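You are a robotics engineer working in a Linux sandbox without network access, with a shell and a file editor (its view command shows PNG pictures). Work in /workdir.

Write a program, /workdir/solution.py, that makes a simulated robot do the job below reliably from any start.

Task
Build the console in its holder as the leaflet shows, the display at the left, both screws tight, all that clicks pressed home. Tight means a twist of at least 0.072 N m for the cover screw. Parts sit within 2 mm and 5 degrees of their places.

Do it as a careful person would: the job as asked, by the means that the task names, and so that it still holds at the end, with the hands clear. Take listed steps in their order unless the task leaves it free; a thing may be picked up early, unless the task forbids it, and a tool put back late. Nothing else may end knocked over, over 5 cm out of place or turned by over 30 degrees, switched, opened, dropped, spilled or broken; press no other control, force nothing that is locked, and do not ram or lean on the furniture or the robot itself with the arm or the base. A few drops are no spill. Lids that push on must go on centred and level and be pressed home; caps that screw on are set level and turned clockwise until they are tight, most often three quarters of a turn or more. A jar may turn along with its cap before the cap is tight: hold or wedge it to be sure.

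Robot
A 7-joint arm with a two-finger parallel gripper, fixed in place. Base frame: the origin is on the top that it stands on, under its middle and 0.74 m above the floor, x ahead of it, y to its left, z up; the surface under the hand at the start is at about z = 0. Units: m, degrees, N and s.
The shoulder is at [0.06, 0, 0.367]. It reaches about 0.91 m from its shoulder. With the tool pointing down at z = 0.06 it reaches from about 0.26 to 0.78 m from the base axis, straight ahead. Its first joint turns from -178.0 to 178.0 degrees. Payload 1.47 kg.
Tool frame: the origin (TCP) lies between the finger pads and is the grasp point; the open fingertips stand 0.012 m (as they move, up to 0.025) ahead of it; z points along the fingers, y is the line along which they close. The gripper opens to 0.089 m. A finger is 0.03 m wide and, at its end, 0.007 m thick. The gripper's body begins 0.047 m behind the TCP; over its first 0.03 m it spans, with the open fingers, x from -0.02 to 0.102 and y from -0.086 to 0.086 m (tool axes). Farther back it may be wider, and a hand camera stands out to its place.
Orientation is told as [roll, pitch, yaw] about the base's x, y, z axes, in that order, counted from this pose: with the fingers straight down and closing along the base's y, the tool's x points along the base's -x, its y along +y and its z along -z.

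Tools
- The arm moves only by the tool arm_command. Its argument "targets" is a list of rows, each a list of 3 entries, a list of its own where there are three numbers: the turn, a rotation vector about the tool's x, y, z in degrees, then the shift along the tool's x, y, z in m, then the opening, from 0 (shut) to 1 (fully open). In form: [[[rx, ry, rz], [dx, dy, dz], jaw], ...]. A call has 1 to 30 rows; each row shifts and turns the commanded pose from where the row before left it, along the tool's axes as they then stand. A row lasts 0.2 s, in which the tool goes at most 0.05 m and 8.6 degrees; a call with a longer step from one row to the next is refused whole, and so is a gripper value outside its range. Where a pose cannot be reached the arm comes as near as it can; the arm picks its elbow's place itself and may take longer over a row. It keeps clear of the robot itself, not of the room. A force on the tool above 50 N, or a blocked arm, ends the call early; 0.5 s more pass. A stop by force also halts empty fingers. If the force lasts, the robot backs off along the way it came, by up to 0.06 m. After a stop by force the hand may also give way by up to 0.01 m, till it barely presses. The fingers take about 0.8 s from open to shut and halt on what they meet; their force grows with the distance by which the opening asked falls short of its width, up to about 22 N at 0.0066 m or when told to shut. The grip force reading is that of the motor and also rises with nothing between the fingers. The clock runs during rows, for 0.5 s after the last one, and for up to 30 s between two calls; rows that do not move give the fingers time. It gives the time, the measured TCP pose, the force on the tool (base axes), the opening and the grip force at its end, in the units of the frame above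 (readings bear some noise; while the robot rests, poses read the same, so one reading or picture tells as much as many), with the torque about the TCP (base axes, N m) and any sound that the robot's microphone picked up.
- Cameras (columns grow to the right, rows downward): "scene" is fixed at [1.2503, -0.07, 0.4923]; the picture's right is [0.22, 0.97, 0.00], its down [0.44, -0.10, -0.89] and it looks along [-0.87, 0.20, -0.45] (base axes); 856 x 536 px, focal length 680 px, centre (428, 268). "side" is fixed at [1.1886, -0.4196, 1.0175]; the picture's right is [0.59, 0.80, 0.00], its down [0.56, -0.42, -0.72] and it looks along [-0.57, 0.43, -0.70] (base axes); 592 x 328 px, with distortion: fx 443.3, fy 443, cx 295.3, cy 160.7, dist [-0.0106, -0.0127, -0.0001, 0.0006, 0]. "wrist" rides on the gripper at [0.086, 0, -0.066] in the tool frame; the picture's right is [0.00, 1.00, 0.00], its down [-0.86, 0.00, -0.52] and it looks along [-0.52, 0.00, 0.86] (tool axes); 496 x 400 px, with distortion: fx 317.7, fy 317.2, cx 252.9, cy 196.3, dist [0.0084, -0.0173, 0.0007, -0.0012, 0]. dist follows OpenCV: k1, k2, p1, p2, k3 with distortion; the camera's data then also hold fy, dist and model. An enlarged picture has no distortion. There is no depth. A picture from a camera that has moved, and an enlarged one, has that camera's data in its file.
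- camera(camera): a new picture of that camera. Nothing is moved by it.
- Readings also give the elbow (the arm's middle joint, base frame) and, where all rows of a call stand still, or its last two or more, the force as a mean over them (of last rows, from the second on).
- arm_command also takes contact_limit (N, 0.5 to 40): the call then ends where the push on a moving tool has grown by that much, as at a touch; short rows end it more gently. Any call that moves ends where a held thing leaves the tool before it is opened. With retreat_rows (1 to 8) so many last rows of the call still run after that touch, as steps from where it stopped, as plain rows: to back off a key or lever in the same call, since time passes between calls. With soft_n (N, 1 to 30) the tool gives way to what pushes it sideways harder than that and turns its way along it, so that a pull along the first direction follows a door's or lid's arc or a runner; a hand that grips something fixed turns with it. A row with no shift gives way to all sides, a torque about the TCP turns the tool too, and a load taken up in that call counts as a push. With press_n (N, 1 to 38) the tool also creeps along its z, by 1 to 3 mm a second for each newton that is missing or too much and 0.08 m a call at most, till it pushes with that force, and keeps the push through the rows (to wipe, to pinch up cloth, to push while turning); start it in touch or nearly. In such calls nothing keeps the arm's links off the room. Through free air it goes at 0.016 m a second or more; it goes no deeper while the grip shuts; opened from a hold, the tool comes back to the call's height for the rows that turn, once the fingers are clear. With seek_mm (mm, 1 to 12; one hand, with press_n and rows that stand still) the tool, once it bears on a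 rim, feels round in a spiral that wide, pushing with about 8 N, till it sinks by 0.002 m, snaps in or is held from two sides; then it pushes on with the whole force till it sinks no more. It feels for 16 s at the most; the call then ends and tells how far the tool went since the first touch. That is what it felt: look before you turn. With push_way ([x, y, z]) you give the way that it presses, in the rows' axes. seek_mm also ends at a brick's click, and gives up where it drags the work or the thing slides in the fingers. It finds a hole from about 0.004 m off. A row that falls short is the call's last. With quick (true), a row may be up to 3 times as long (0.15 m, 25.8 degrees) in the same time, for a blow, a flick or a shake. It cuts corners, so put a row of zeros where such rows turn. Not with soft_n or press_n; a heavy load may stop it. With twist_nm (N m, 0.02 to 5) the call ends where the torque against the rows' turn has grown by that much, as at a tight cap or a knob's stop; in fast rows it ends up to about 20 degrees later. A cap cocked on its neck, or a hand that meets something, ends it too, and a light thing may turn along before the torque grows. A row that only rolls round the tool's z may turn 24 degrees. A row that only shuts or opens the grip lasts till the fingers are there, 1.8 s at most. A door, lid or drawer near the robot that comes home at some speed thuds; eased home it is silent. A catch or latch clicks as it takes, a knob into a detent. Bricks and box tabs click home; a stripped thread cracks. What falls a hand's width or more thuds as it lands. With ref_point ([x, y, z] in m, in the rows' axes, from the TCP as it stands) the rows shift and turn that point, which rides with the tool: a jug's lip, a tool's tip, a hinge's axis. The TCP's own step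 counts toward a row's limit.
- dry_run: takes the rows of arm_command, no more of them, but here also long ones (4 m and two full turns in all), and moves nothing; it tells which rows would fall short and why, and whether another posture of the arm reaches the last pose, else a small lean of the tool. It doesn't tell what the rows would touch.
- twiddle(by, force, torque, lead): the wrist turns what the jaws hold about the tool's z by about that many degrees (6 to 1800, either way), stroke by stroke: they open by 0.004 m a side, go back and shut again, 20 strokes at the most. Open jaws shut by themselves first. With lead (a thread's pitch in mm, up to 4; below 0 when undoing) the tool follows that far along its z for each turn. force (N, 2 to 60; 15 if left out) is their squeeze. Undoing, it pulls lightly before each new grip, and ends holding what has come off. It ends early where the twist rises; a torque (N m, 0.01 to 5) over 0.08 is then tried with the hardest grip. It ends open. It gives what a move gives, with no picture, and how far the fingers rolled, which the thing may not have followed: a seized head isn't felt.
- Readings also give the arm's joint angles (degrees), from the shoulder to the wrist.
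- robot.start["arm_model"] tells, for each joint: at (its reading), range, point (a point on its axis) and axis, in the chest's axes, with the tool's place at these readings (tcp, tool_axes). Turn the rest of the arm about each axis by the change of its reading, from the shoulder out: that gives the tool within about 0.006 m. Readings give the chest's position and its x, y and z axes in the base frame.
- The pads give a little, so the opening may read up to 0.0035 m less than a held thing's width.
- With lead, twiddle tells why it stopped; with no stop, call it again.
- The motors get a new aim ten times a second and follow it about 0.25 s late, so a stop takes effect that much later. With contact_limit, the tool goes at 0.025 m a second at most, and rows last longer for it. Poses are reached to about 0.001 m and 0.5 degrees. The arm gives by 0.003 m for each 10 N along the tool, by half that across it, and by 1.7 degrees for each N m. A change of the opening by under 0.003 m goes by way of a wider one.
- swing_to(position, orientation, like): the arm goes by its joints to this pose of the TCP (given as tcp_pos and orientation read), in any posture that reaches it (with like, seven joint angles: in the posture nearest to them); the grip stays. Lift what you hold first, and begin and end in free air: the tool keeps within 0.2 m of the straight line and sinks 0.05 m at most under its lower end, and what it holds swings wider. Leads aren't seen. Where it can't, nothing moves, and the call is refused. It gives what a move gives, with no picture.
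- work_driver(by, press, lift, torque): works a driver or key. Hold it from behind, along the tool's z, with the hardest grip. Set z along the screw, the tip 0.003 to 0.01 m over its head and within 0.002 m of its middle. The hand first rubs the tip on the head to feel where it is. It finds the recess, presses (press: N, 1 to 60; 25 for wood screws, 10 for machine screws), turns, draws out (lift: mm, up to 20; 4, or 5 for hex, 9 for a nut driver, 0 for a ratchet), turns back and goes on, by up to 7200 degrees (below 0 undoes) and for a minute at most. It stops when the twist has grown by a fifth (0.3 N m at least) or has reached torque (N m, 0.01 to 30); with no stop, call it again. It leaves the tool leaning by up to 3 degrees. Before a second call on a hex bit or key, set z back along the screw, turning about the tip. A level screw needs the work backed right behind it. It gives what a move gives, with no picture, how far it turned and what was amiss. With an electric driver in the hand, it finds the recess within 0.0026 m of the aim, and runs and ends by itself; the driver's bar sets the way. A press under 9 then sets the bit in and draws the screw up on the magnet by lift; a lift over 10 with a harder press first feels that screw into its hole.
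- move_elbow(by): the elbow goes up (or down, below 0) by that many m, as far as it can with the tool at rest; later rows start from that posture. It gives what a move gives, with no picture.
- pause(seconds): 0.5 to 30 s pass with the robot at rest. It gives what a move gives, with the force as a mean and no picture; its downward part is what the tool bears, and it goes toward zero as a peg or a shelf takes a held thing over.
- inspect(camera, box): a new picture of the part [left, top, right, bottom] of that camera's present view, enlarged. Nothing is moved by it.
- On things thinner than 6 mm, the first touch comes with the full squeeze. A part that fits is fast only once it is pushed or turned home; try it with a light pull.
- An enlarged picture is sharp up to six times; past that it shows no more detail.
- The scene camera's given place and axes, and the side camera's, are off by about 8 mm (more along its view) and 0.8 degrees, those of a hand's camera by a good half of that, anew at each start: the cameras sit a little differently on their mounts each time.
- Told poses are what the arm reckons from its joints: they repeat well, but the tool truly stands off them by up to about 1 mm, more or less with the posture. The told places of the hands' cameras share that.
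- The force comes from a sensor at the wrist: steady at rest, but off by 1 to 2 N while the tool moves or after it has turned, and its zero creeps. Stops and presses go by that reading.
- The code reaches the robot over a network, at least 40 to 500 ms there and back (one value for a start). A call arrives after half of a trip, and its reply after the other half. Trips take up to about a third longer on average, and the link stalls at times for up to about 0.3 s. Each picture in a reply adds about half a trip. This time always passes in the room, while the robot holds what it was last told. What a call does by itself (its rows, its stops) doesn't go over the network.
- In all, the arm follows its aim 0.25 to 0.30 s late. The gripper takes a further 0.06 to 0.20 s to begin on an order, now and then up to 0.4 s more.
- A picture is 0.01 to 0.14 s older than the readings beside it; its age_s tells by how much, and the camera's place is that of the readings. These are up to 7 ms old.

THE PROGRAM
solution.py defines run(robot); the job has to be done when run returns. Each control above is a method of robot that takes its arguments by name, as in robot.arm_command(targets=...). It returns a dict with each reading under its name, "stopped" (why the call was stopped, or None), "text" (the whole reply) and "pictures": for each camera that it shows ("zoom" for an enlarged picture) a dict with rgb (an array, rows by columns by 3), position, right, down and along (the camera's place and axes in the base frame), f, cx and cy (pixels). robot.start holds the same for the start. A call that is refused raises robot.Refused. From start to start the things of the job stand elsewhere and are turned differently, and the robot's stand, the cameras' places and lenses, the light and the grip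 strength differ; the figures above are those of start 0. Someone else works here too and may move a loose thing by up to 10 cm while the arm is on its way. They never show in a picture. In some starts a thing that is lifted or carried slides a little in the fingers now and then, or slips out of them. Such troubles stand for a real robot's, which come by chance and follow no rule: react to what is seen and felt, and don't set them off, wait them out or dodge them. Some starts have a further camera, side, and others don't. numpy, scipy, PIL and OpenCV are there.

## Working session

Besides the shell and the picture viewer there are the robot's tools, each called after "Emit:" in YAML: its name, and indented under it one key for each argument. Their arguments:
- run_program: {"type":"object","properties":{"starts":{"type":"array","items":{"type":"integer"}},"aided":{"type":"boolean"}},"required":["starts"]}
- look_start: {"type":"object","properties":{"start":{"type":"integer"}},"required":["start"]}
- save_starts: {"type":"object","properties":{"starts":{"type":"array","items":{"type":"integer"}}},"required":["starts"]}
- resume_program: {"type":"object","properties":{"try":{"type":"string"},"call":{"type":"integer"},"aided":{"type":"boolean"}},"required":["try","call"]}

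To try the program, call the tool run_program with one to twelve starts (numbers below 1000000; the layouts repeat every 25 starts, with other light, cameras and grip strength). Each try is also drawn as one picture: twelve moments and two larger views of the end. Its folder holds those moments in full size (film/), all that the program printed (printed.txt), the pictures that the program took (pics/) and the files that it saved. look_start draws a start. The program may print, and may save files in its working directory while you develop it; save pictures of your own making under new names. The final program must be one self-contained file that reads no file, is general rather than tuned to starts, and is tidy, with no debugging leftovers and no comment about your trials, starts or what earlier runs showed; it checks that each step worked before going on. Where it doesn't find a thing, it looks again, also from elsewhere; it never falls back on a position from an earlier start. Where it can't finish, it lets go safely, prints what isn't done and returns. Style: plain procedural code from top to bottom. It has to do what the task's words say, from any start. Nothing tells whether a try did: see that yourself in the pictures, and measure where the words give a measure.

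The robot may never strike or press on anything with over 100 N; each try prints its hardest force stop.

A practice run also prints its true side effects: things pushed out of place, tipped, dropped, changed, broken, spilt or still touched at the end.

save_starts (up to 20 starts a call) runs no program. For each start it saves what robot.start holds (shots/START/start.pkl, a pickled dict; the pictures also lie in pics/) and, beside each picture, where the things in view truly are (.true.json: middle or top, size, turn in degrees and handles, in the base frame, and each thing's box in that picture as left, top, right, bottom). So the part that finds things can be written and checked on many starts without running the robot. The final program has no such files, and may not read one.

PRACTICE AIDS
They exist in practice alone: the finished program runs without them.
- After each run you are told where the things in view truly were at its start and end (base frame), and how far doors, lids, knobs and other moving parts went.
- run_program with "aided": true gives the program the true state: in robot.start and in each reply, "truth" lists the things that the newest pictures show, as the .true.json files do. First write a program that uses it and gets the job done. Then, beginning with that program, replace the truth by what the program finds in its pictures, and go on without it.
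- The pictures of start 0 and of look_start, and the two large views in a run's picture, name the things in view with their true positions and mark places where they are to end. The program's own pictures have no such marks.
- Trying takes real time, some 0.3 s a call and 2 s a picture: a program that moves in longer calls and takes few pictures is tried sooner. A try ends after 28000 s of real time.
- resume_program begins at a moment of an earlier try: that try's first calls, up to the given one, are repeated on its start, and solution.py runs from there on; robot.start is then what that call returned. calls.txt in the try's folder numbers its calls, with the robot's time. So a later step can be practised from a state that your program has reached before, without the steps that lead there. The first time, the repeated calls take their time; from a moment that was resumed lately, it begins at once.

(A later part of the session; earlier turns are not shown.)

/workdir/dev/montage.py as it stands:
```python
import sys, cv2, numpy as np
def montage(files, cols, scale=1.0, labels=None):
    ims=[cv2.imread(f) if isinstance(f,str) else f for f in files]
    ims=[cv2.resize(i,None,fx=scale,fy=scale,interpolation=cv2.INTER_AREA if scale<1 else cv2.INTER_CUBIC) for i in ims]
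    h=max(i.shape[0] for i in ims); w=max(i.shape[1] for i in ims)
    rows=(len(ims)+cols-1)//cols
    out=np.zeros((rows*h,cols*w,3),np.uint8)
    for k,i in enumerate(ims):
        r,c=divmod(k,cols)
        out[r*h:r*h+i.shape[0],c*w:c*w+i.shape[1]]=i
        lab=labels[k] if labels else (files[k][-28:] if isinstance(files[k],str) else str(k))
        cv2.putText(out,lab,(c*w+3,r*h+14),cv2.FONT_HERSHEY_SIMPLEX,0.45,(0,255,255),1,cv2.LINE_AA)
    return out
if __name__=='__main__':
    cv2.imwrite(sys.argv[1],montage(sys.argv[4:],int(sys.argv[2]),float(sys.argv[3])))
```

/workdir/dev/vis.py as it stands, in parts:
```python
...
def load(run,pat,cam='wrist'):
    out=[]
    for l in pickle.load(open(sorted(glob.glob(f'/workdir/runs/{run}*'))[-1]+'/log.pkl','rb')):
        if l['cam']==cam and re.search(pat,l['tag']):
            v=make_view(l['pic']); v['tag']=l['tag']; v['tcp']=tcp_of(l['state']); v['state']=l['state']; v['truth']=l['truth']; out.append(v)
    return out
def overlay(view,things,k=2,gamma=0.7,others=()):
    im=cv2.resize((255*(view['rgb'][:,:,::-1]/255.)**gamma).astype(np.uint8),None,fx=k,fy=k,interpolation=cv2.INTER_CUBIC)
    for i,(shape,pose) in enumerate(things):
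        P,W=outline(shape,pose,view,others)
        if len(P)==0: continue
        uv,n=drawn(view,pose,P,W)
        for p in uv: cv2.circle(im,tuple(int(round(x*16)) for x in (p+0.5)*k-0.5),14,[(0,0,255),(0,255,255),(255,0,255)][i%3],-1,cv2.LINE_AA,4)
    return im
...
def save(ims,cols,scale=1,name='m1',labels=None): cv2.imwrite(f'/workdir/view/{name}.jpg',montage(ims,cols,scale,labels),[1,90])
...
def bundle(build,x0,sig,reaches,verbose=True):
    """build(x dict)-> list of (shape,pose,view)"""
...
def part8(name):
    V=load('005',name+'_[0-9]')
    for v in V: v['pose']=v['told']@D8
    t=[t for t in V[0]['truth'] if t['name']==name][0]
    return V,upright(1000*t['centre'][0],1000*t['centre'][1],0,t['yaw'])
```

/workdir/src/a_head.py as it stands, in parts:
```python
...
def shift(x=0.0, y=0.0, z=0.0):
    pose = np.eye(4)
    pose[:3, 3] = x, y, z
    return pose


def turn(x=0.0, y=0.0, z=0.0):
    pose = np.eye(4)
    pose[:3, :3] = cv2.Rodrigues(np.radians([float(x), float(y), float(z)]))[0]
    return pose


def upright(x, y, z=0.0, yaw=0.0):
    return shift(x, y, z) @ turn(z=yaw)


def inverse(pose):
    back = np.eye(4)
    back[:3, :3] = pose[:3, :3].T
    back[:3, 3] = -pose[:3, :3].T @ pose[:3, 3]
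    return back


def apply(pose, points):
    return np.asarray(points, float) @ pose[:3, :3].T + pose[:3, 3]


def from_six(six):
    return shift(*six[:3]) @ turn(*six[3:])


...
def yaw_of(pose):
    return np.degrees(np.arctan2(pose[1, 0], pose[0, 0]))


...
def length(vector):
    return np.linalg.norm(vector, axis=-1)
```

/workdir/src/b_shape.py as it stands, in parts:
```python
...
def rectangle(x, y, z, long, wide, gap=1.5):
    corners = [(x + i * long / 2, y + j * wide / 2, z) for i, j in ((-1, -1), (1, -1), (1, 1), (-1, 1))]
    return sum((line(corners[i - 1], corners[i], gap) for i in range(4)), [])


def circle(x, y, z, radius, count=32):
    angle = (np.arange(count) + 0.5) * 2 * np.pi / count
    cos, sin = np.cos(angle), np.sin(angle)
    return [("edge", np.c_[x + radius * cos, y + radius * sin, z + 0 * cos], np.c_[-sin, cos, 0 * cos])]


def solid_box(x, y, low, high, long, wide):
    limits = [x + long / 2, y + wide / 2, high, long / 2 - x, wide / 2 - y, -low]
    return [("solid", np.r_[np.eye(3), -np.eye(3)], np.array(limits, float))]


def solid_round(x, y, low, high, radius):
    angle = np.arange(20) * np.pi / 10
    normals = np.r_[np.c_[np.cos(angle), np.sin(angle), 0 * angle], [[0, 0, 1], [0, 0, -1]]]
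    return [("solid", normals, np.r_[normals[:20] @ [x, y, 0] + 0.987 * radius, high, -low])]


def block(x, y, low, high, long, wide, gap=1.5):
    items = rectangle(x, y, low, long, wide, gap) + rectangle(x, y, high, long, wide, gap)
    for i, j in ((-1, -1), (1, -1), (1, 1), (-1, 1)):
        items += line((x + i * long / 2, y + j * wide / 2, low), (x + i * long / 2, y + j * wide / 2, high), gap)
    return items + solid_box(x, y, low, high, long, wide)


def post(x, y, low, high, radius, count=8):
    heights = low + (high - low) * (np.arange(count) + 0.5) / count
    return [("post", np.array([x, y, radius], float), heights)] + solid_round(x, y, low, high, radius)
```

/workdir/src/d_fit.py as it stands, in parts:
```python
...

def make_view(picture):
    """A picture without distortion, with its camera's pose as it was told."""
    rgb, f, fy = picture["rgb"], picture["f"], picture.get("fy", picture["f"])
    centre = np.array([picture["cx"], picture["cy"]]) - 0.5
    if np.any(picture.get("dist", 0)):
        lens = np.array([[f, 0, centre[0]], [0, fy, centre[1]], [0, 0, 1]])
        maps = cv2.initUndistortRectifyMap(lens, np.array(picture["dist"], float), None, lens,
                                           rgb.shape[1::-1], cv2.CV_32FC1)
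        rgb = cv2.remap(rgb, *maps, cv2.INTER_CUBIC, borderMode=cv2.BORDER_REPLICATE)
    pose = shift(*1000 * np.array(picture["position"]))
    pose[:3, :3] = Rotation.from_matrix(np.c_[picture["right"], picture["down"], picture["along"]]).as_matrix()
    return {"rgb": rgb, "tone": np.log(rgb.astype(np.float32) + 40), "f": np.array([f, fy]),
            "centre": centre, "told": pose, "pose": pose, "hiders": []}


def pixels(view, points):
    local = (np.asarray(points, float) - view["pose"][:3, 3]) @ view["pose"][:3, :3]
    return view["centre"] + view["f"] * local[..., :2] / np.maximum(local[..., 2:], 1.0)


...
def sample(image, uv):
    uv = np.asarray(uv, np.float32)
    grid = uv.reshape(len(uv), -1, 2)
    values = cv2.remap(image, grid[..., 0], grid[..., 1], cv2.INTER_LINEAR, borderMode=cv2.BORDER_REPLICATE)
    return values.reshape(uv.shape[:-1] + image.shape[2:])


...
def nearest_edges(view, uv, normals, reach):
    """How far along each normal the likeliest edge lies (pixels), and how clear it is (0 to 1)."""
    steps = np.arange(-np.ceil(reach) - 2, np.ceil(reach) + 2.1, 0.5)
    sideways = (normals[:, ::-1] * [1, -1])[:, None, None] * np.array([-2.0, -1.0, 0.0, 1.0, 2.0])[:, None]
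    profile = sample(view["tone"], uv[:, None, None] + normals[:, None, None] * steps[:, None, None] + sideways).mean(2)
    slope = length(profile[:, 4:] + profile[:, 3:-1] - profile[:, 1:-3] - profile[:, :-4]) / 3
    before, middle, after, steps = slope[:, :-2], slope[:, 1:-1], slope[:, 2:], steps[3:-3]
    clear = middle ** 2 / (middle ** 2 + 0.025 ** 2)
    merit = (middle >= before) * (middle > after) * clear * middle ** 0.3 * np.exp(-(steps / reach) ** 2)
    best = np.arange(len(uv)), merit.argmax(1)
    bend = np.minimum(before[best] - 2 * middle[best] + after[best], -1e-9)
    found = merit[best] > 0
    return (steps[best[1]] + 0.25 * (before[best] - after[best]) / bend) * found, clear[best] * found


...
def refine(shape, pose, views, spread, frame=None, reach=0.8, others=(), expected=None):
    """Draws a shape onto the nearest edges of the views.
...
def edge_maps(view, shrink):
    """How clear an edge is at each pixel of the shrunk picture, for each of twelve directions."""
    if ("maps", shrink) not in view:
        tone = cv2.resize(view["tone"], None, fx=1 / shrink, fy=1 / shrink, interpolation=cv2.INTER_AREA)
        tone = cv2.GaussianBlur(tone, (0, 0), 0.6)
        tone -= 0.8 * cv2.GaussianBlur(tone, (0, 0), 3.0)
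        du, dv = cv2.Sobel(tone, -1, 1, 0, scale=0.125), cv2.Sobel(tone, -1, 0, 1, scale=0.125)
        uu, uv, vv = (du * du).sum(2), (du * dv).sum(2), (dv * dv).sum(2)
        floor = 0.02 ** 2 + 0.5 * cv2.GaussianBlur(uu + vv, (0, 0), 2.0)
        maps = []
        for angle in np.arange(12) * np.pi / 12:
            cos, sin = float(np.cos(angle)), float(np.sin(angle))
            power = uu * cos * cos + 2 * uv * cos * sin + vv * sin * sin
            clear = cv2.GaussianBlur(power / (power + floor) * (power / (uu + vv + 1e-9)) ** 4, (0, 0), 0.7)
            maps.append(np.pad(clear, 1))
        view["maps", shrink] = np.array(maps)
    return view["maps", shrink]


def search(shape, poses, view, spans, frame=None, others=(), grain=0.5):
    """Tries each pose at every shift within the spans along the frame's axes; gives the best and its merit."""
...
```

View /workdir/view/m1.jpg

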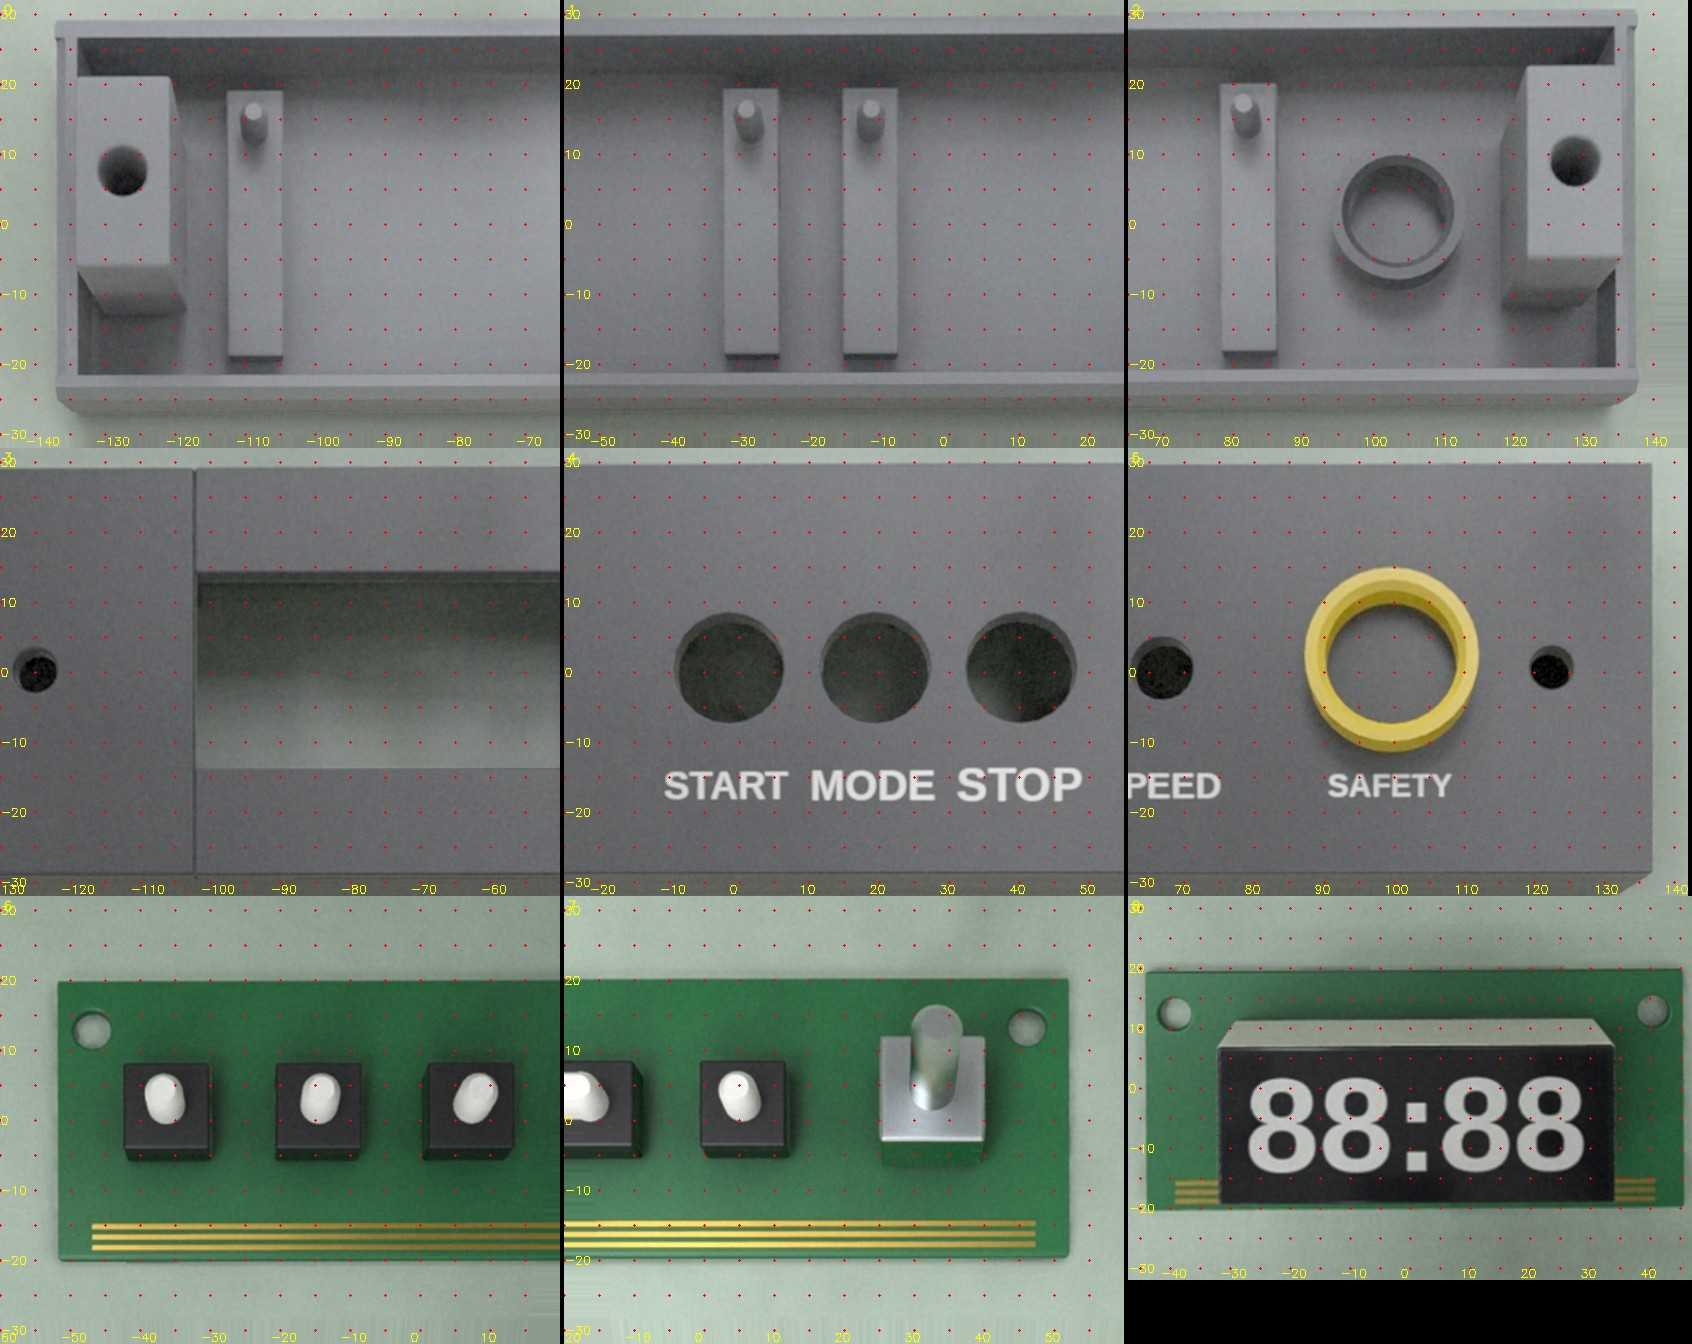

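```bash
cd /workdir && cat > dev/t3.py <<'E'
exec(open('/workdir/dev/vis.py').read())
MOUNT=shift(86.3,0,-66.1); a=np.arcsin(0.5167); MOUNT[:3,:3]=np.c_[[0,1,0],[-np.cos(a),0,-np.sin(a)],[-np.sin(a),0,np.cos(a)]]
def shell(p):
    L,W,t,h,c,cz=p['L'],p['W'],p['t'],p['h'],p['c'],p['cz']
    s=rectangle(0,0,0,L,W)+rectangle(0,0,h-cz,L,W)+rectangle(0,0,h,L-2*c,W-2*c)+rectangle(0,0,h,L-2*t,W-2*t)+solid_box(0,0,0,2,L,W)
    for i in(-1,1):
        s+=solid_box(i*(L-t)/2,0,0,h-cz,t,W)+solid_box(0,i*(W-t)/2,0,h-cz,L,t)+solid_box(i*(L-t-c)/2,0,0,h,t-c,W-2*c)+solid_box(0,i*(W-t-c)/2,0,h,L-2*c,t-c)
        s+=block(i*p['bx'],0,p['fl'],p['bz'],p['bl'],p['bw'])+circle(i*p['bx'],0,p['bz'],p['br'])
    for k in 'abcd':
        x=p['p'+k]; s+=rectangle(x,0,p['rz'],p['rl'],p['rw'])+post(x,p['py'],p['rz'],p['pz']-2,p['pr'])+circle(x,p['py'],p['pz'],p['pr2'],16)
    s+=circle(p['qx'],0,p['qz'],p['qo'])+circle(p['qx'],0,p['qz'],p['qi'])
    return s
def cover(p):
    h=p['h']; s=block(0,0,0,h,p['L'],p['W'])+rectangle(p['wx'],0,h,p['wl'],p['ww'])
    for k in 'abc': s+=circle(p['b'+k],0,h,p['br'])
    s+=circle(p['kx'],0,h,p['kr'])+circle(p['sx'],0,h,p['sr'])+circle(-p['sx'],0,h,p['sr'])
    s+=circle(p['tx'],0,p['tz'],p['to'])+circle(p['tx'],0,p['tz'],p['ti'])+circle(p['tx'],0,h,p['to'])+solid_round(p['tx'],0,h,p['tz'],p['to'])
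    return s
def key(p):
    s=rectangle(0,0,p['t'],p['L'],p['W'])+circle(-p['hx'],p['hy'],p['t'],p['hr'])+circle(p['hx'],p['hy'],p['t'],p['hr'])
    for k in 'abc': x=p['s'+k]; s+=block(x,0,p['t'],p['sz'],p['sw'],p['sw'])+post(x,0,p['sz'],p['tz']-1.5,p['tr'])+circle(x,0,p['sz'],p['tr'],16)+circle(x,0,p['tz'],p['tr2'],16)
    x=p['kx']; s+=block(x,0,p['t'],p['kz'],p['kw'],p['kw'])+post(x,0,p['kz'],p['az']-1.5,p['ar'],16)+circle(x,0,p['az'],p['ar2'],16)
    return s
def disp(p):
    return rectangle(0,0,p['t'],p['L'],p['W'])+circle(-p['hx'],p['hy'],p['t'],p['hr'])+circle(p['hx'],p['hy'],p['t'],p['hr'])+block(p['dx'],p['dy'],p['t'],p['dz'],p['dl'],p['dw'])
def button(p): return post(0,0,0,p['z1'],p['r'])+circle(0,0,0,p['r'])+circle(0,0,p['z1'],p['r'])+circle(0,0,p['z2'],p['r2'])+circle(0,0,p['z3'],p['r3'])+solid_round(0,0,0,p['z2'],p['r2'])
def knob(p): return post(0,0,0,p['z1'],p['r'])+circle(0,0,0,p['r'],100)+circle(0,0,p['z2'],p['r2'],100)
def tag(p): return post(0,0,0,p['z1'],p['r'])+circle(0,0,0,p['r'])+circle(0,0,p['z1'],p['r'])+block(0,0,p['z1'],p['z2'],p['l'],p['w'])
def window(p): return [i for i in block(0,0,0,p['z1'],p['l'],p['w'])+block(0,0,p['z1'],p['z2'],p['L'],p['W']) if i[0]=='edge']
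J=[('console shell',shell,dict(L=270,W=52,t=2.5,h=13,c=1.2,cz=1.5,bx=124,fl=3,bz=26,bl=12,bw=24,br=3.2,pa=-110,pb=-29.5,pc=-12.3,pd=81.3,py=13,rz=6,rl=8,rw=38,pz=13,pr=2,pr2=1.1,qx=102,qz=8,qo=9,qi=7.7)),
('console cover',cover,dict(L=277,W=59,h=20,wx=-68.5,wl=65,ww=28,ba=1,bb=21.5,bc=42,br=8,kx=69,kr=4.5,sx=124,sr=3.1,tx=102,tz=25,to=12,ti=10.3)),
('key board',key,dict(t=1.6,L=104,W=40,hx=46.7,hy=13,hr=2.7,sa=-35.5,sb=-14.5,sc=6,sz=8,sw=12,tz=15,tr=2.5,tr2=1.5,kx=32.5,kz=12,kw=14,az=33,ar=3,ar2=2)),
('display board',disp,dict(t=1.6,L=90,W=40,hx=40,hy=13,hr=2.7,dx=0,dy=0,dz=17,dl=60,dw=24)),
('red button',button,dict(r=7,z1=18.5,z2=20.3,r2=6.2,z3=21,r3=4)),
('beeper',button,dict(r=6.7,z1=15,z2=16,r2=6.2,z3=16,r3=1.2)),
('speed knob',knob,dict(r=11.8,z1=15,z2=16,r2=11.3)),
('safety tag',tag,dict(r=9,z1=7,z2=24,l=18,w=5)),
('display window',window,dict(l=64,w=27,z1=3,z2=10,L=72,W=34))]
ims=[]
for name,fn,d in J:
    if len(sys.argv)>1 and not re.search(sys.argv[1],name): continue
    V,T0=part8(name); x0=dict(d,yaw=yaw_of(T0)); sig={'*':1.0}
    for i,v in enumerate(V):
        T,m=search(fn(d),[T0],v,(5,5,0),grain=0.4); T,sh=refine(fn(d),T,[v],(3,3,.001,.001,.001,.001))
        x0.update({f'_x{i}':T[0,3],f'_y{i}':T[1,3],f'_z{i}':0}); sig.update({f'_x{i}':3,f'_y{i}':3,f'_z{i}':0.3})
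    mx=np.mean([x0[f'_x{i}'] for i in range(len(V))]);my=np.mean([x0[f'_y{i}'] for i in range(len(V))])
    def build(p):
        s=fn(p); return [(s,upright(p[f'_x{i}'],p[f'_y{i}'],p[f'_z{i}'],p['yaw']),v) for i,v in enumerate(V)]
    print(name); p=bundle(build,x0,sig,[1,1,.7,.7,.5,.5,.35,.35])
    B=build(p); E=np.array([T[:3,3]-T0[:3,3] for s,T,v in B]); print('   told-truth',E.mean(0),E.std(0),end=' ')
    E=np.array([apply(v['tcp']@MOUNT@inverse(v['told']),T[:3,3])-T0[:3,3] for s,T,v in B]); print('tcp-truth',E.mean(0),E.std(0))
    for s,T,v in (B[-1:]+B[4:5] if len(B)>8 else B[-1:]): ims.append(overlay(v,[(s,T)],1))
save(ims,4)
E
python3 dev/t3.py
```

```text
console shell
rms 0.065 inl 0.79 L=270.11(±0.7) W=52.49 t=3.13 h=12.88 c=1.53 cz=1.53 bx=123.89(±0.3) fl=2.22 bz=24.72 bl=11.85 bw=24.01 br=3.02 pa=-109.67(±0.3) pb=-29.47(±0.6) pc=-12.35(±0.6) pd=81.60(±0.3) py=13.12 rz=5.52 rl=7.84 rw=38.08 pz=12.31 pr=1.99 pr2=1.11 qx=102.06(±0.3) qz=7.16(±0.2) qo=8.68 qi=7.34 yaw=48.16
   told-truth [0.22 0.07 0.  ] [0.67 0.89 0.39] tcp-truth [ 1.92 -0.19  0.03] [0.61 0.78 0.64]
console cover
rms 0.069 inl 0.88 L=276.53(±0.6) W=58.08 h=20.52 wx=-68.54(±0.3) wl=65.40 ww=27.79 ba=1.35(±0.3) bb=22.13(±0.3) bc=42.87(±0.3) br=7.79 kx=68.64(±0.3) kr=4.41 sx=124.02(±0.3) sr=3.07 tx=101.22(±0.3) tz=25.49 to=11.92 ti=10.21 yaw=41.05
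   told-truth [-1.68 -0.77 -0.01] [0.7  0.48 0.23] tcp-truth [-0.37 -1.03 -0.28] [0.8  0.53 0.31]
key board
rms 0.080 inl 0.85 t=1.59(±0.4) L=103.72(±0.3) W=39.91 hx=46.34 hy=12.90 hr=2.50 sa=-35.86 sb=-14.92 sc=6.05 sz=7.80(±0.4) sw=11.70 tz=14.03(±0.4) tr=2.60 tr2=1.67 kx=32.04 kz=12.82(±0.4) kw=13.90 az=33.11(±0.3) ar=3.00 ar2=1.80 yaw=-93.89
   told-truth [ 0.03 -0.25 -0.  ] [0.21 0.24 0.22] tcp-truth [ 1.23 -0.58  0.18] [0.58 0.47 0.8 ]
display board
rms 0.076 inl 0.91 t=1.68(±0.6) L=89.67(±0.4) W=39.73(±0.2) hx=39.89(±0.2) hy=12.90 hr=2.54 dx=-0.02 dy=-0.09 dz=16.72(±0.5) dl=59.61(±0.3) dw=23.55 yaw=-57.67
   told-truth [ 0.15 -0.64 -0.01] [0.04 0.06 0.3 ] tcp-truth [ 2.4  -0.58  0.49] [0.3  0.2  0.23]
red button
rms 0.044 inl 0.89 r=6.99 z1=17.55 z2=19.70 r2=6.21 z3=20.54 r3=3.99 yaw=143.00(±1.0)
   told-truth [-0.12 -0.83 -0.  ] [0.11 0.41 0.06] tcp-truth [ 1.75 -1.08  0.03] [0.21 0.19 0.14]
beeper
rms 0.031 inl 0.96 r=6.52 z1=15.13 z2=15.13 r2=6.53 z3=15.82 r3=1.22 yaw=130.00(±1.0)
   told-truth [-0.53 -0.17 -0.  ] [0.36 0.36 0.01] tcp-truth [ 1.22 -0.12  0.11] [0.6  0.37 0.34]
speed knob
rms 0.115 inl 0.70 r=11.99 z1=15.00(±1.0) z2=14.97 r2=11.33 yaw=4.00(±1.0)
   told-truth [0.19 0.24 0.  ] [0.37 0.46 0.13] tcp-truth [ 1.76  0.22 -0.29] [0.46 0.52 0.12]
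safety tag
rms 0.083 inl 0.79 r=8.92 z1=7.18 z2=22.42 l=18.11 w=5.73 yaw=58.31
   told-truth [ 0.25  0.03 -0.  ] [0.14 0.24 0.09] tcp-truth [ 1.8  -0.07 -0.06] [0.3  0.29 0.15]
display window
rms 0.104 inl 0.55 l=65.20 w=26.88 z1=1.25 z2=7.94 L=72.29 W=33.96 yaw=57.54
   told-truth [ 0.16 -0.13  0.02] [0.95 0.76 0.19] tcp-truth [ 2.03 -0.32 -0.14] [0.57 1.02 0.38]
```

View /workdir/view/m1.jpg

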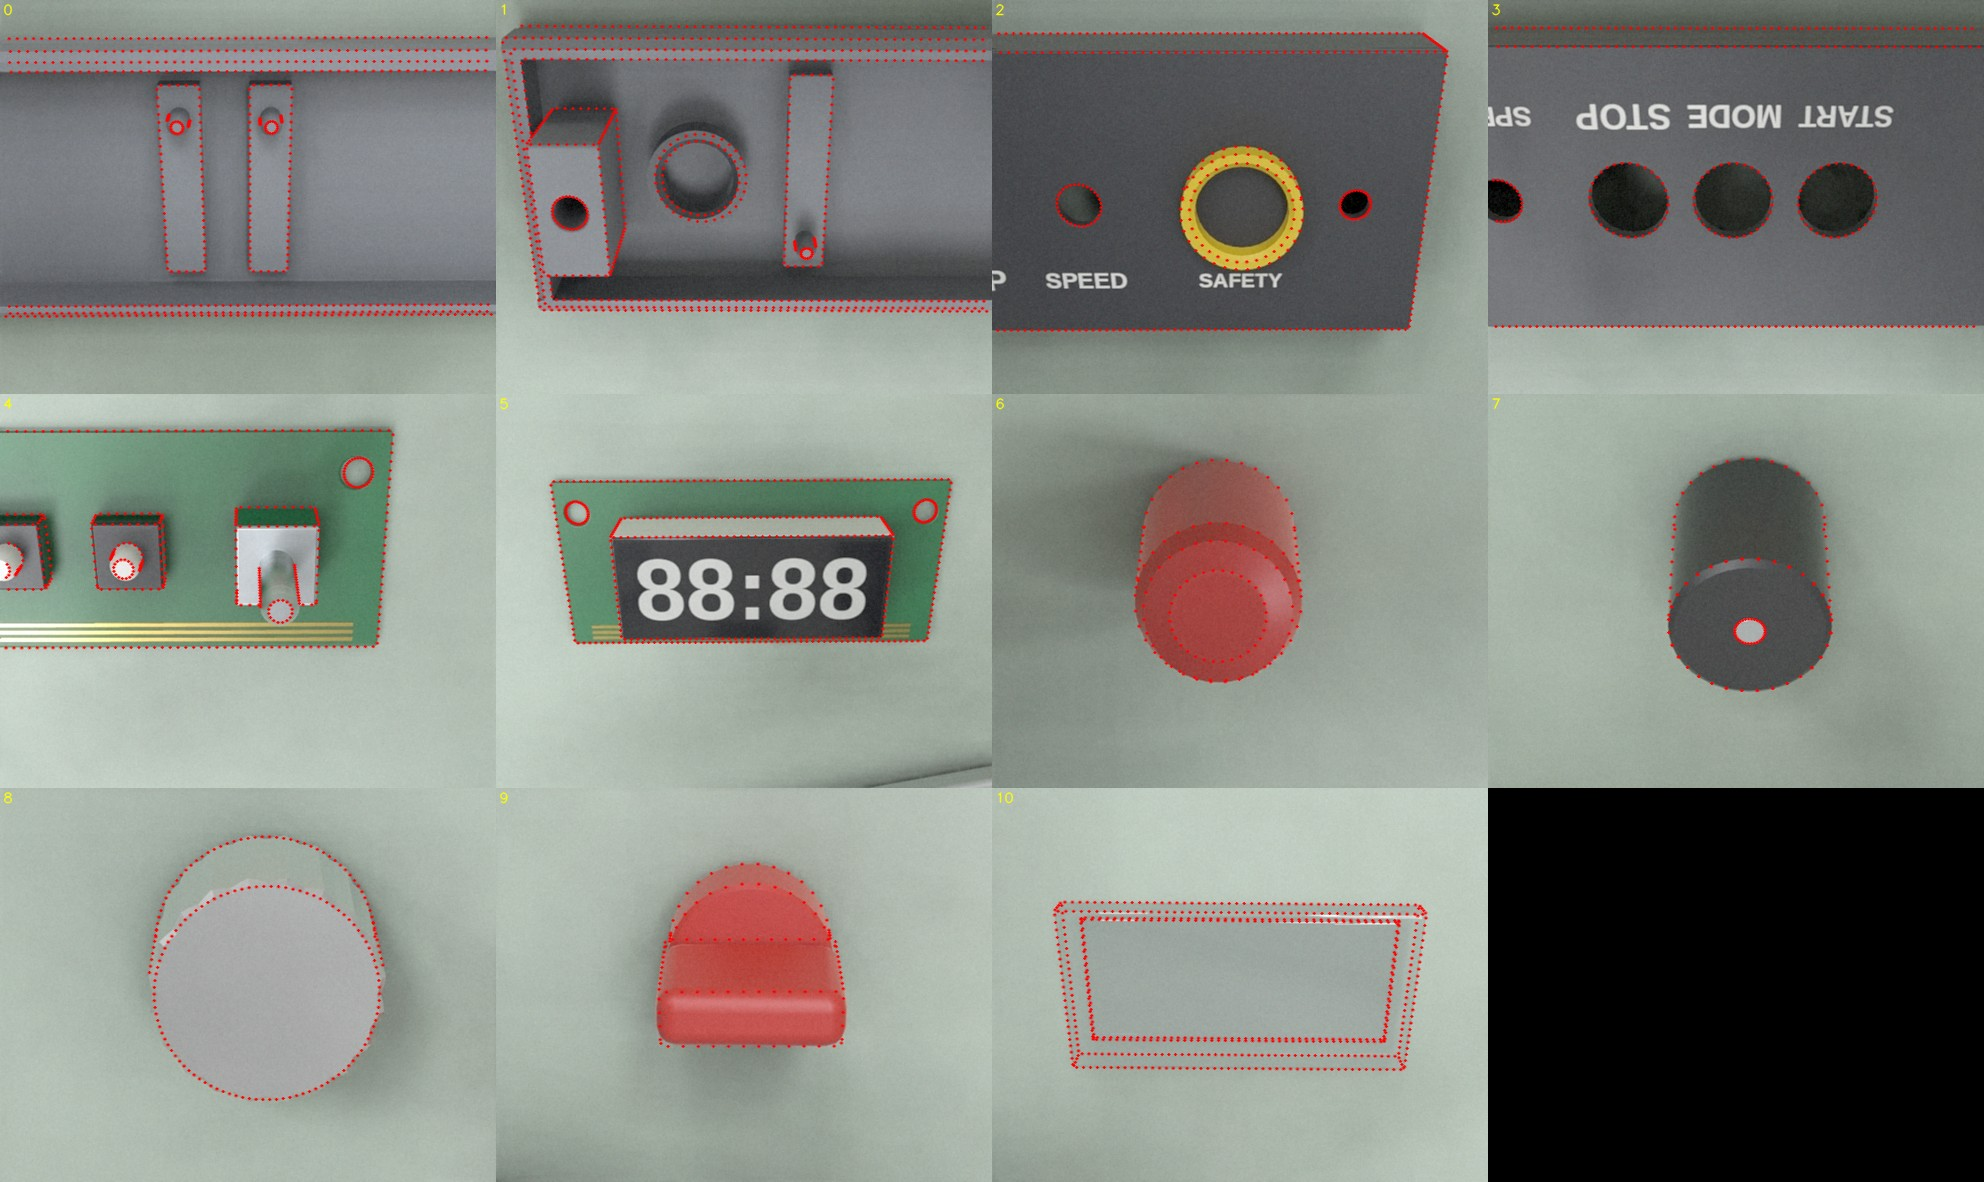

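```bash
cd /workdir && python3 - <<'E'
s=open('src/d_fit.py').read()
s=s.replace('''    profile = sample(view["tone"], uv[:, None, None] + normals[:, None, None] * steps[:, None, None] + sideways).mean(2)
    slope = length(profile[:, 4:] + profile[:, 3:-1] - profile[:, 1:-3] - profile[:, :-4]) / 3
    before, middle, after, steps = slope[:, :-2], slope[:, 1:-1], slope[:, 2:], steps[3:-3]
    clear = middle ** 2 / (middle ** 2 + 0.025 ** 2)
    merit = (middle >= before) * (middle > after) * clear * middle ** 0.3 * np.exp(-(steps / reach) ** 2)
''','''    profile = sample(view["light"], uv[:, None, None] + normals[:, None, None] * steps[:, None, None] + sideways).mean(2)
    slope = length(profile[:, 4:] + profile[:, 3:-1] - profile[:, 1:-3] - profile[:, :-4]) / 3
    before, middle, after, steps = slope[:, :-2], slope[:, 1:-1], slope[:, 2:], steps[3:-3]
    level = profile[:, 3:-3].mean(2) ** (1 / GAMMA)
    contrast = middle / (GAMMA * (level + 0.02) ** (GAMMA - 1) * (level + 0.16))
    clear = contrast ** 2 / (contrast ** 2 + 0.025 ** 2)
    merit = (middle >= before) * (middle > after) * clear * contrast ** 0.3 * np.exp(-(steps / reach) ** 2)
''')
s=s.replace('''"tone": np.log(rgb.astype(np.float32) + 40), "f": np.array([f, fy]),
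            "centre"''','''"light": (rgb.astype(np.float32) / 255) ** GAMMA, "f": np.array([f, fy]),
            "centre"''')
s=s.replace('''        tone = cv2.resize(view["tone"], None,''','''        tone = np.log(view["rgb"].astype(np.float32) + 40)
        tone = cv2.resize(tone, None,''')
s=s.replace('def make_view','GAMMA = 2.2\n\n\ndef make_view')
open('src/d_fit.py','w').write(s)
s=open('dev/t3.py').read()
s=s[:s.index('ims=[]')]
open('dev/pm.py','w').write(s)
open('dev/t3.py','w').write('''exec(open('/workdir/dev/pm.py').read())
GAMMA=float(sys.argv[2])
ims=[]
for name,fn,d in J:
    if not re.search(sys.argv[1],name): continue
    V,T0=part8(name); x0=dict(d,yaw=yaw_of(T0)); sig={'*':1.5}
    Ts=[]
    for i,v in enumerate(V):
        T,m=search(fn(d),[T0],v,(5,5,0),grain=0.4); T,sh=refine(fn(d),T,[v],(3,3,.001,.001,.001,.001)); Ts.append(T)
        x0.update({f'_x{i}':T[0,3],f'_y{i}':T[1,3],f'_z{i}':0}); sig.update({f'_x{i}':1,f'_y{i}':1,f'_z{i}':0.2})
    SV=load('005',name+'_s','scene'); best=None
    for v in SV:
        T,m=search(fn(d),[T0@turn(z=a) for a in(-1,-.5,0,.5,1)],v,(25,25,0),frame=v['pose'],grain=0.5)
        for dz in (-15,0,15):
            T1=shift(*(T[:3,3]-v['pose'][:3,3])*dz/800)@T
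            for r in(2,1): T1,sh=refine(fn(d),T1,SV,(20,20,20,.5,.5,1),reach=r)
            if best is None or sh>best[1]: best=T1,sh
    TS=best[0]
    for k in range(6): x0[f'_s{k}']=0; sig[f'_s{k}']=10 if k<3 else 0.4
    def build(p):
        s=fn(p); return [(s,upright(p[f'_x{i}'],p[f'_y{i}'],p[f'_z{i}'],p['yaw']),v) for i,v in enumerate(V)]+[(s,TS@from_six([p[f'_s{k}'] for k in range(6)]),v) for v in SV]
    print(name,round(best[1],2)); p=bundle(build,x0,sig,[1.5,1,1,.7,.7,.5,.5,.35,.35])
    B=build(p); E=np.array([T[:3,3]-T0[:3,3] for s,T,v in B[:len(V)]]); print('   told-truth',E.mean(0),E.std(0))
    for s,T,v in B[-1:]: ims.append(overlay(v,[(s,T)],1))
save(ims,2)
''')
E
for g in 1.0 2.2; do python3 dev/t3.py 'board|cover' $g; done; python3 dev/t3.py 'shell|window|tag|button' 2.2
```

```text
console cover 0.84
rms 0.068 inl 0.88 L=276.04(±0.2) W=58.50 h=19.69 wx=-67.86 wl=65.85 ww=27.73 ba=0.13 bb=21.04 bc=41.93 br=7.84 kx=67.88 kr=4.47 sx=123.66 sr=3.09 tx=100.73 tz=24.78 to=11.95 ti=10.26 yaw=41.03
   told-truth [-1.45 -0.52 -0.02] [0.25 0.25 0.17]
key board 0.79
rms 0.077 inl 0.86 t=1.66(±0.5) L=103.72(±0.3) W=39.91 hx=46.22 hy=12.89 hr=2.54 sa=-35.85 sb=-14.91 sc=6.05 sz=7.84(±0.4) sw=11.74 tz=13.97(±0.4) tr=2.57 tr2=1.64 kx=32.03 kz=13.00(±0.4) kw=13.88 az=33.21(±0.4) ar=3.00 ar2=1.79 yaw=-93.89
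   told-truth [ 0.03 -0.27  0.  ] [0.2  0.24 0.18]
display board 0.82
rms 0.081 inl 0.87 t=1.50(±0.6) L=89.81(±0.4) W=39.82(±0.2) hx=40.07(±0.2) hy=12.89 hr=2.60 dx=0.01 dy=-0.11 dz=16.36(±0.6) dl=59.65(±0.3) dw=23.64 yaw=-57.68
   told-truth [ 0.14 -0.63 -0.01] [0.05 0.15 0.19]
console cover 0.85
rms 0.065 inl 0.88 L=275.68(±0.2) W=58.55 h=19.73 wx=-67.62 wl=65.95 ww=27.76 ba=0.08 bb=20.97 bc=41.83 br=7.88 kx=67.70 kr=4.53 sx=123.46 sr=3.16 tx=100.54 tz=24.78 to=11.91 ti=10.26 yaw=41.04
   told-truth [-1.43 -0.52 -0.02] [0.32 0.35 0.23]
key board 0.8
rms 0.077 inl 0.85 t=1.65(±0.5) L=103.78(±0.3) W=39.96 hx=46.25 hy=12.90 hr=2.55 sa=-35.85 sb=-14.90 sc=6.07 sz=7.89(±0.4) sw=11.77 tz=13.93(±0.4) tr=2.53 tr2=1.61 kx=32.01 kz=13.08(±0.4) kw=13.79 az=33.21(±0.4) ar=3.01 ar2=1.78 yaw=-93.89
   told-truth [ 0.03 -0.25  0.  ] [0.2  0.24 0.18]
display board 0.85
rms 0.080 inl 0.87 t=1.60(±0.6) L=89.77(±0.4) W=39.85(±0.2) hx=40.05(±0.2) hy=12.90 hr=2.66 dx=-0.01 dy=-0.12 dz=16.45(±0.6) dl=59.65(±0.3) dw=23.65 yaw=-57.68
   told-truth [ 0.18 -0.68 -0.  ] [0.06 0.14 0.18]
console shell 0.66
rms 0.066 inl 0.76 L=270.76(±0.3) W=52.19 t=3.06 h=13.56 c=1.52 cz=1.48 bx=124.28(±0.2) fl=3.70 bz=25.55 bl=11.73 bw=23.81 br=3.20 pa=-109.03(±0.2) pb=-29.87 pc=-12.86 pd=82.25 py=13.00 rz=6.42 rl=7.72 rw=37.75 pz=13.03 pr=2.00 pr2=1.07 qx=102.55(±0.2) qz=8.28 qo=8.58 qi=7.38 yaw=48.16
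   told-truth [0.41 0.25 0.01] [0.6  0.74 0.39]
red button 0.79
rms 0.051 inl 0.86 r=7.00 z1=17.60 z2=19.79 r2=6.21 z3=20.61 r3=3.99 yaw=143.00(±1.5)
   told-truth [-0.13 -0.82 -0.  ] [0.11 0.4  0.02]
safety tag 0.6
rms 0.080 inl 0.79 r=9.00 z1=7.06 z2=22.27 l=18.20 w=5.80 yaw=58.14
   told-truth [ 0.21  0.   -0.  ] [0.18 0.23 0.03]
display window 0.61
rms 0.105 inl 0.52 l=65.02 w=26.98 z1=1.67 z2=8.55 L=71.94 W=33.78 yaw=57.50
   told-truth [ 0.17 -0.13  0.  ] [0.81 0.58 0.19]
```

View /workdir/view/m1.jpg

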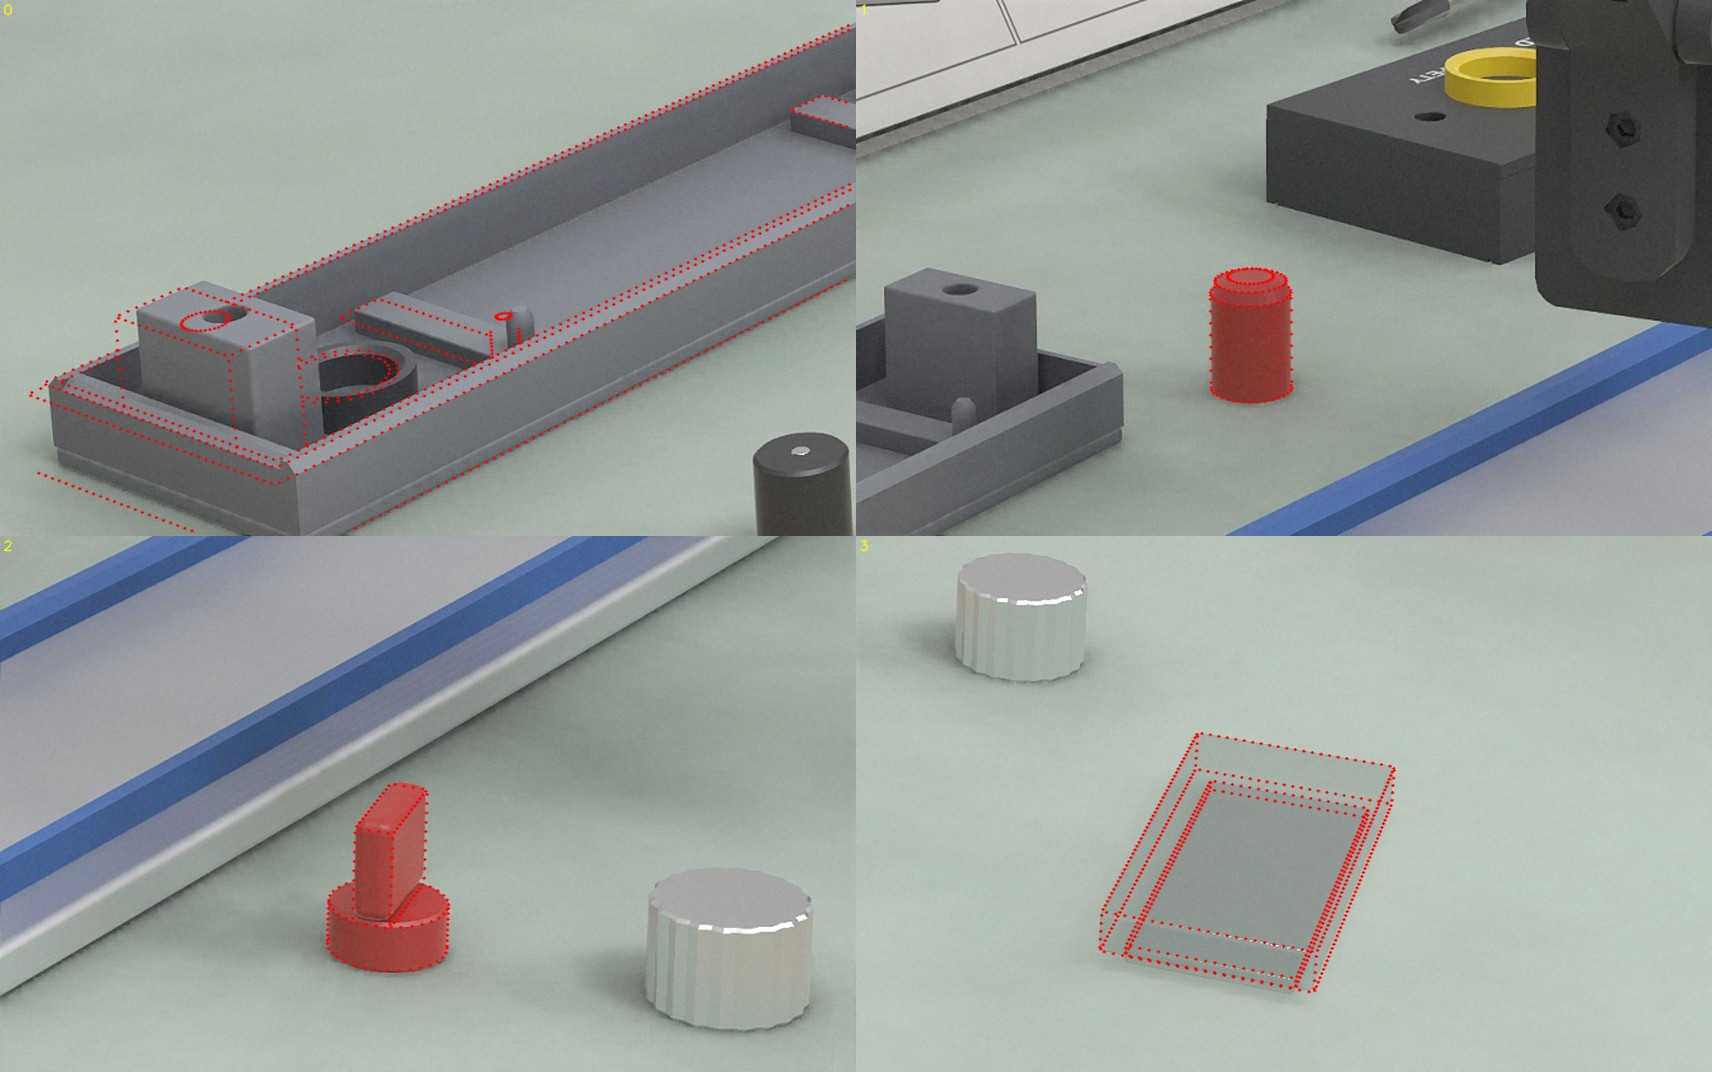

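```bash
cd /workdir && python3 - <<'E'
s=open('src/d_fit.py').read()
s=s.replace('''    level = profile[:, 3:-3].mean(2) ** (1 / GAMMA)
    contrast = middle / (GAMMA * (level + 0.02) ** (GAMMA - 1) * (level + 0.16))
''','''    contrast = middle / (profile[:, 3:-3].mean(2) + 40)
''').replace('GAMMA = 2.2\n\n\n','').replace('(rgb.astype(np.float32) / 255) ** GAMMA','rgb.astype(np.float32)').replace('np.log(view["rgb"].astype(np.float32) + 40)','np.log(view["light"] + 40)')
open('src/d_fit.py','w').write(s)
E
cat > dev/t1.py <<'E'
exec(open('/workdir/dev/vis.py').read())
import json
ims=[]
base=block(-20,0,70,100,300,300,6)+circle(0,0,0,100,60)+post(0,0,0,70,100)+circle(60,0,100,63,40)+post(-110,110,100,500,25,30)+post(60,0,100,300,45,20)
for s,cam in((1,'scene'),(3,'scene'),(5,'scene'),(0,'scene'),(8,'scene'),(17,'scene')):
    d=pickle.load(open(f'shots/{s}/start.pkl','rb')); v=make_view(d['pictures'][cam])
    im=overlay(v,[(base,np.eye(4))],1,0.6); u=pixels(v,[0,0,100]).astype(int); x=np.clip(u[0]-200,0,456); y=np.clip(u[1]-150,0,260)
    ims.append(im[y:y+270,x:x+400])
save(ims,3,1.5)
for s in range(40):
    for c in('scene','side'):
        for t in json.load(open(f'shots/{s}/pics/000_{c}.true.json'))['things']:
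            if 'leaf' in t['name'] and s in(2,4,8): print(s,t)
print([s for s in range(40) if 'side' not in pickle.load(open(f'shots/{s}/start.pkl','rb'))['pictures']])
E
python3 dev/t1.py
```

```text
2 {'name': 'console leaflet', 'centre': [0.398, 0.592, 0.133], 'size': [0.42, 0.193, 0.265], 'yaw': 0.0, 'tilt': 0, 'foot_top_z': [0.0, 0.265], 'box': [492, 48, 820, 337]}
2 {'name': 'console leaflet', 'centre': [0.398, 0.592, 0.133], 'size': [0.42, 0.193, 0.265], 'yaw': 0.0, 'tilt': 0, 'foot_top_z': [0.0, 0.265], 'box': [312, 76, 417, 185]}
4 {'name': 'console leaflet', 'centre': [0.192, -0.346, 0.133], 'size': [0.42, 0.193, 0.265], 'yaw': 133.0, 'tilt': 0, 'foot_top_z': [0.0, 0.265], 'box': [515, 102, 773, 359]}
4 {'name': 'console leaflet', 'centre': [0.192, -0.346, 0.133], 'size': [0.42, 0.193, 0.265], 'yaw': 133.0, 'tilt': 0, 'foot_top_z': [0.0, 0.265], 'box': [118, 20, 253, 175]}
8 {'name': 'console leaflet', 'centre': [0.678, -0.145, 0.133], 'size': [0.42, 0.193, 0.265], 'yaw': -135.0, 'tilt': 0, 'foot_top_z': [0.0, 0.265], 'box': [137, 123, 419, 348]}
8 {'name': 'console leaflet', 'centre': [0.678, -0.145, 0.133], 'size': [0.42, 0.193, 0.265], 'yaw': -135.0, 'tilt': 0, 'foot_top_z': [0.0, 0.265], 'box': [77, -10, 250, 173]}
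[]
```

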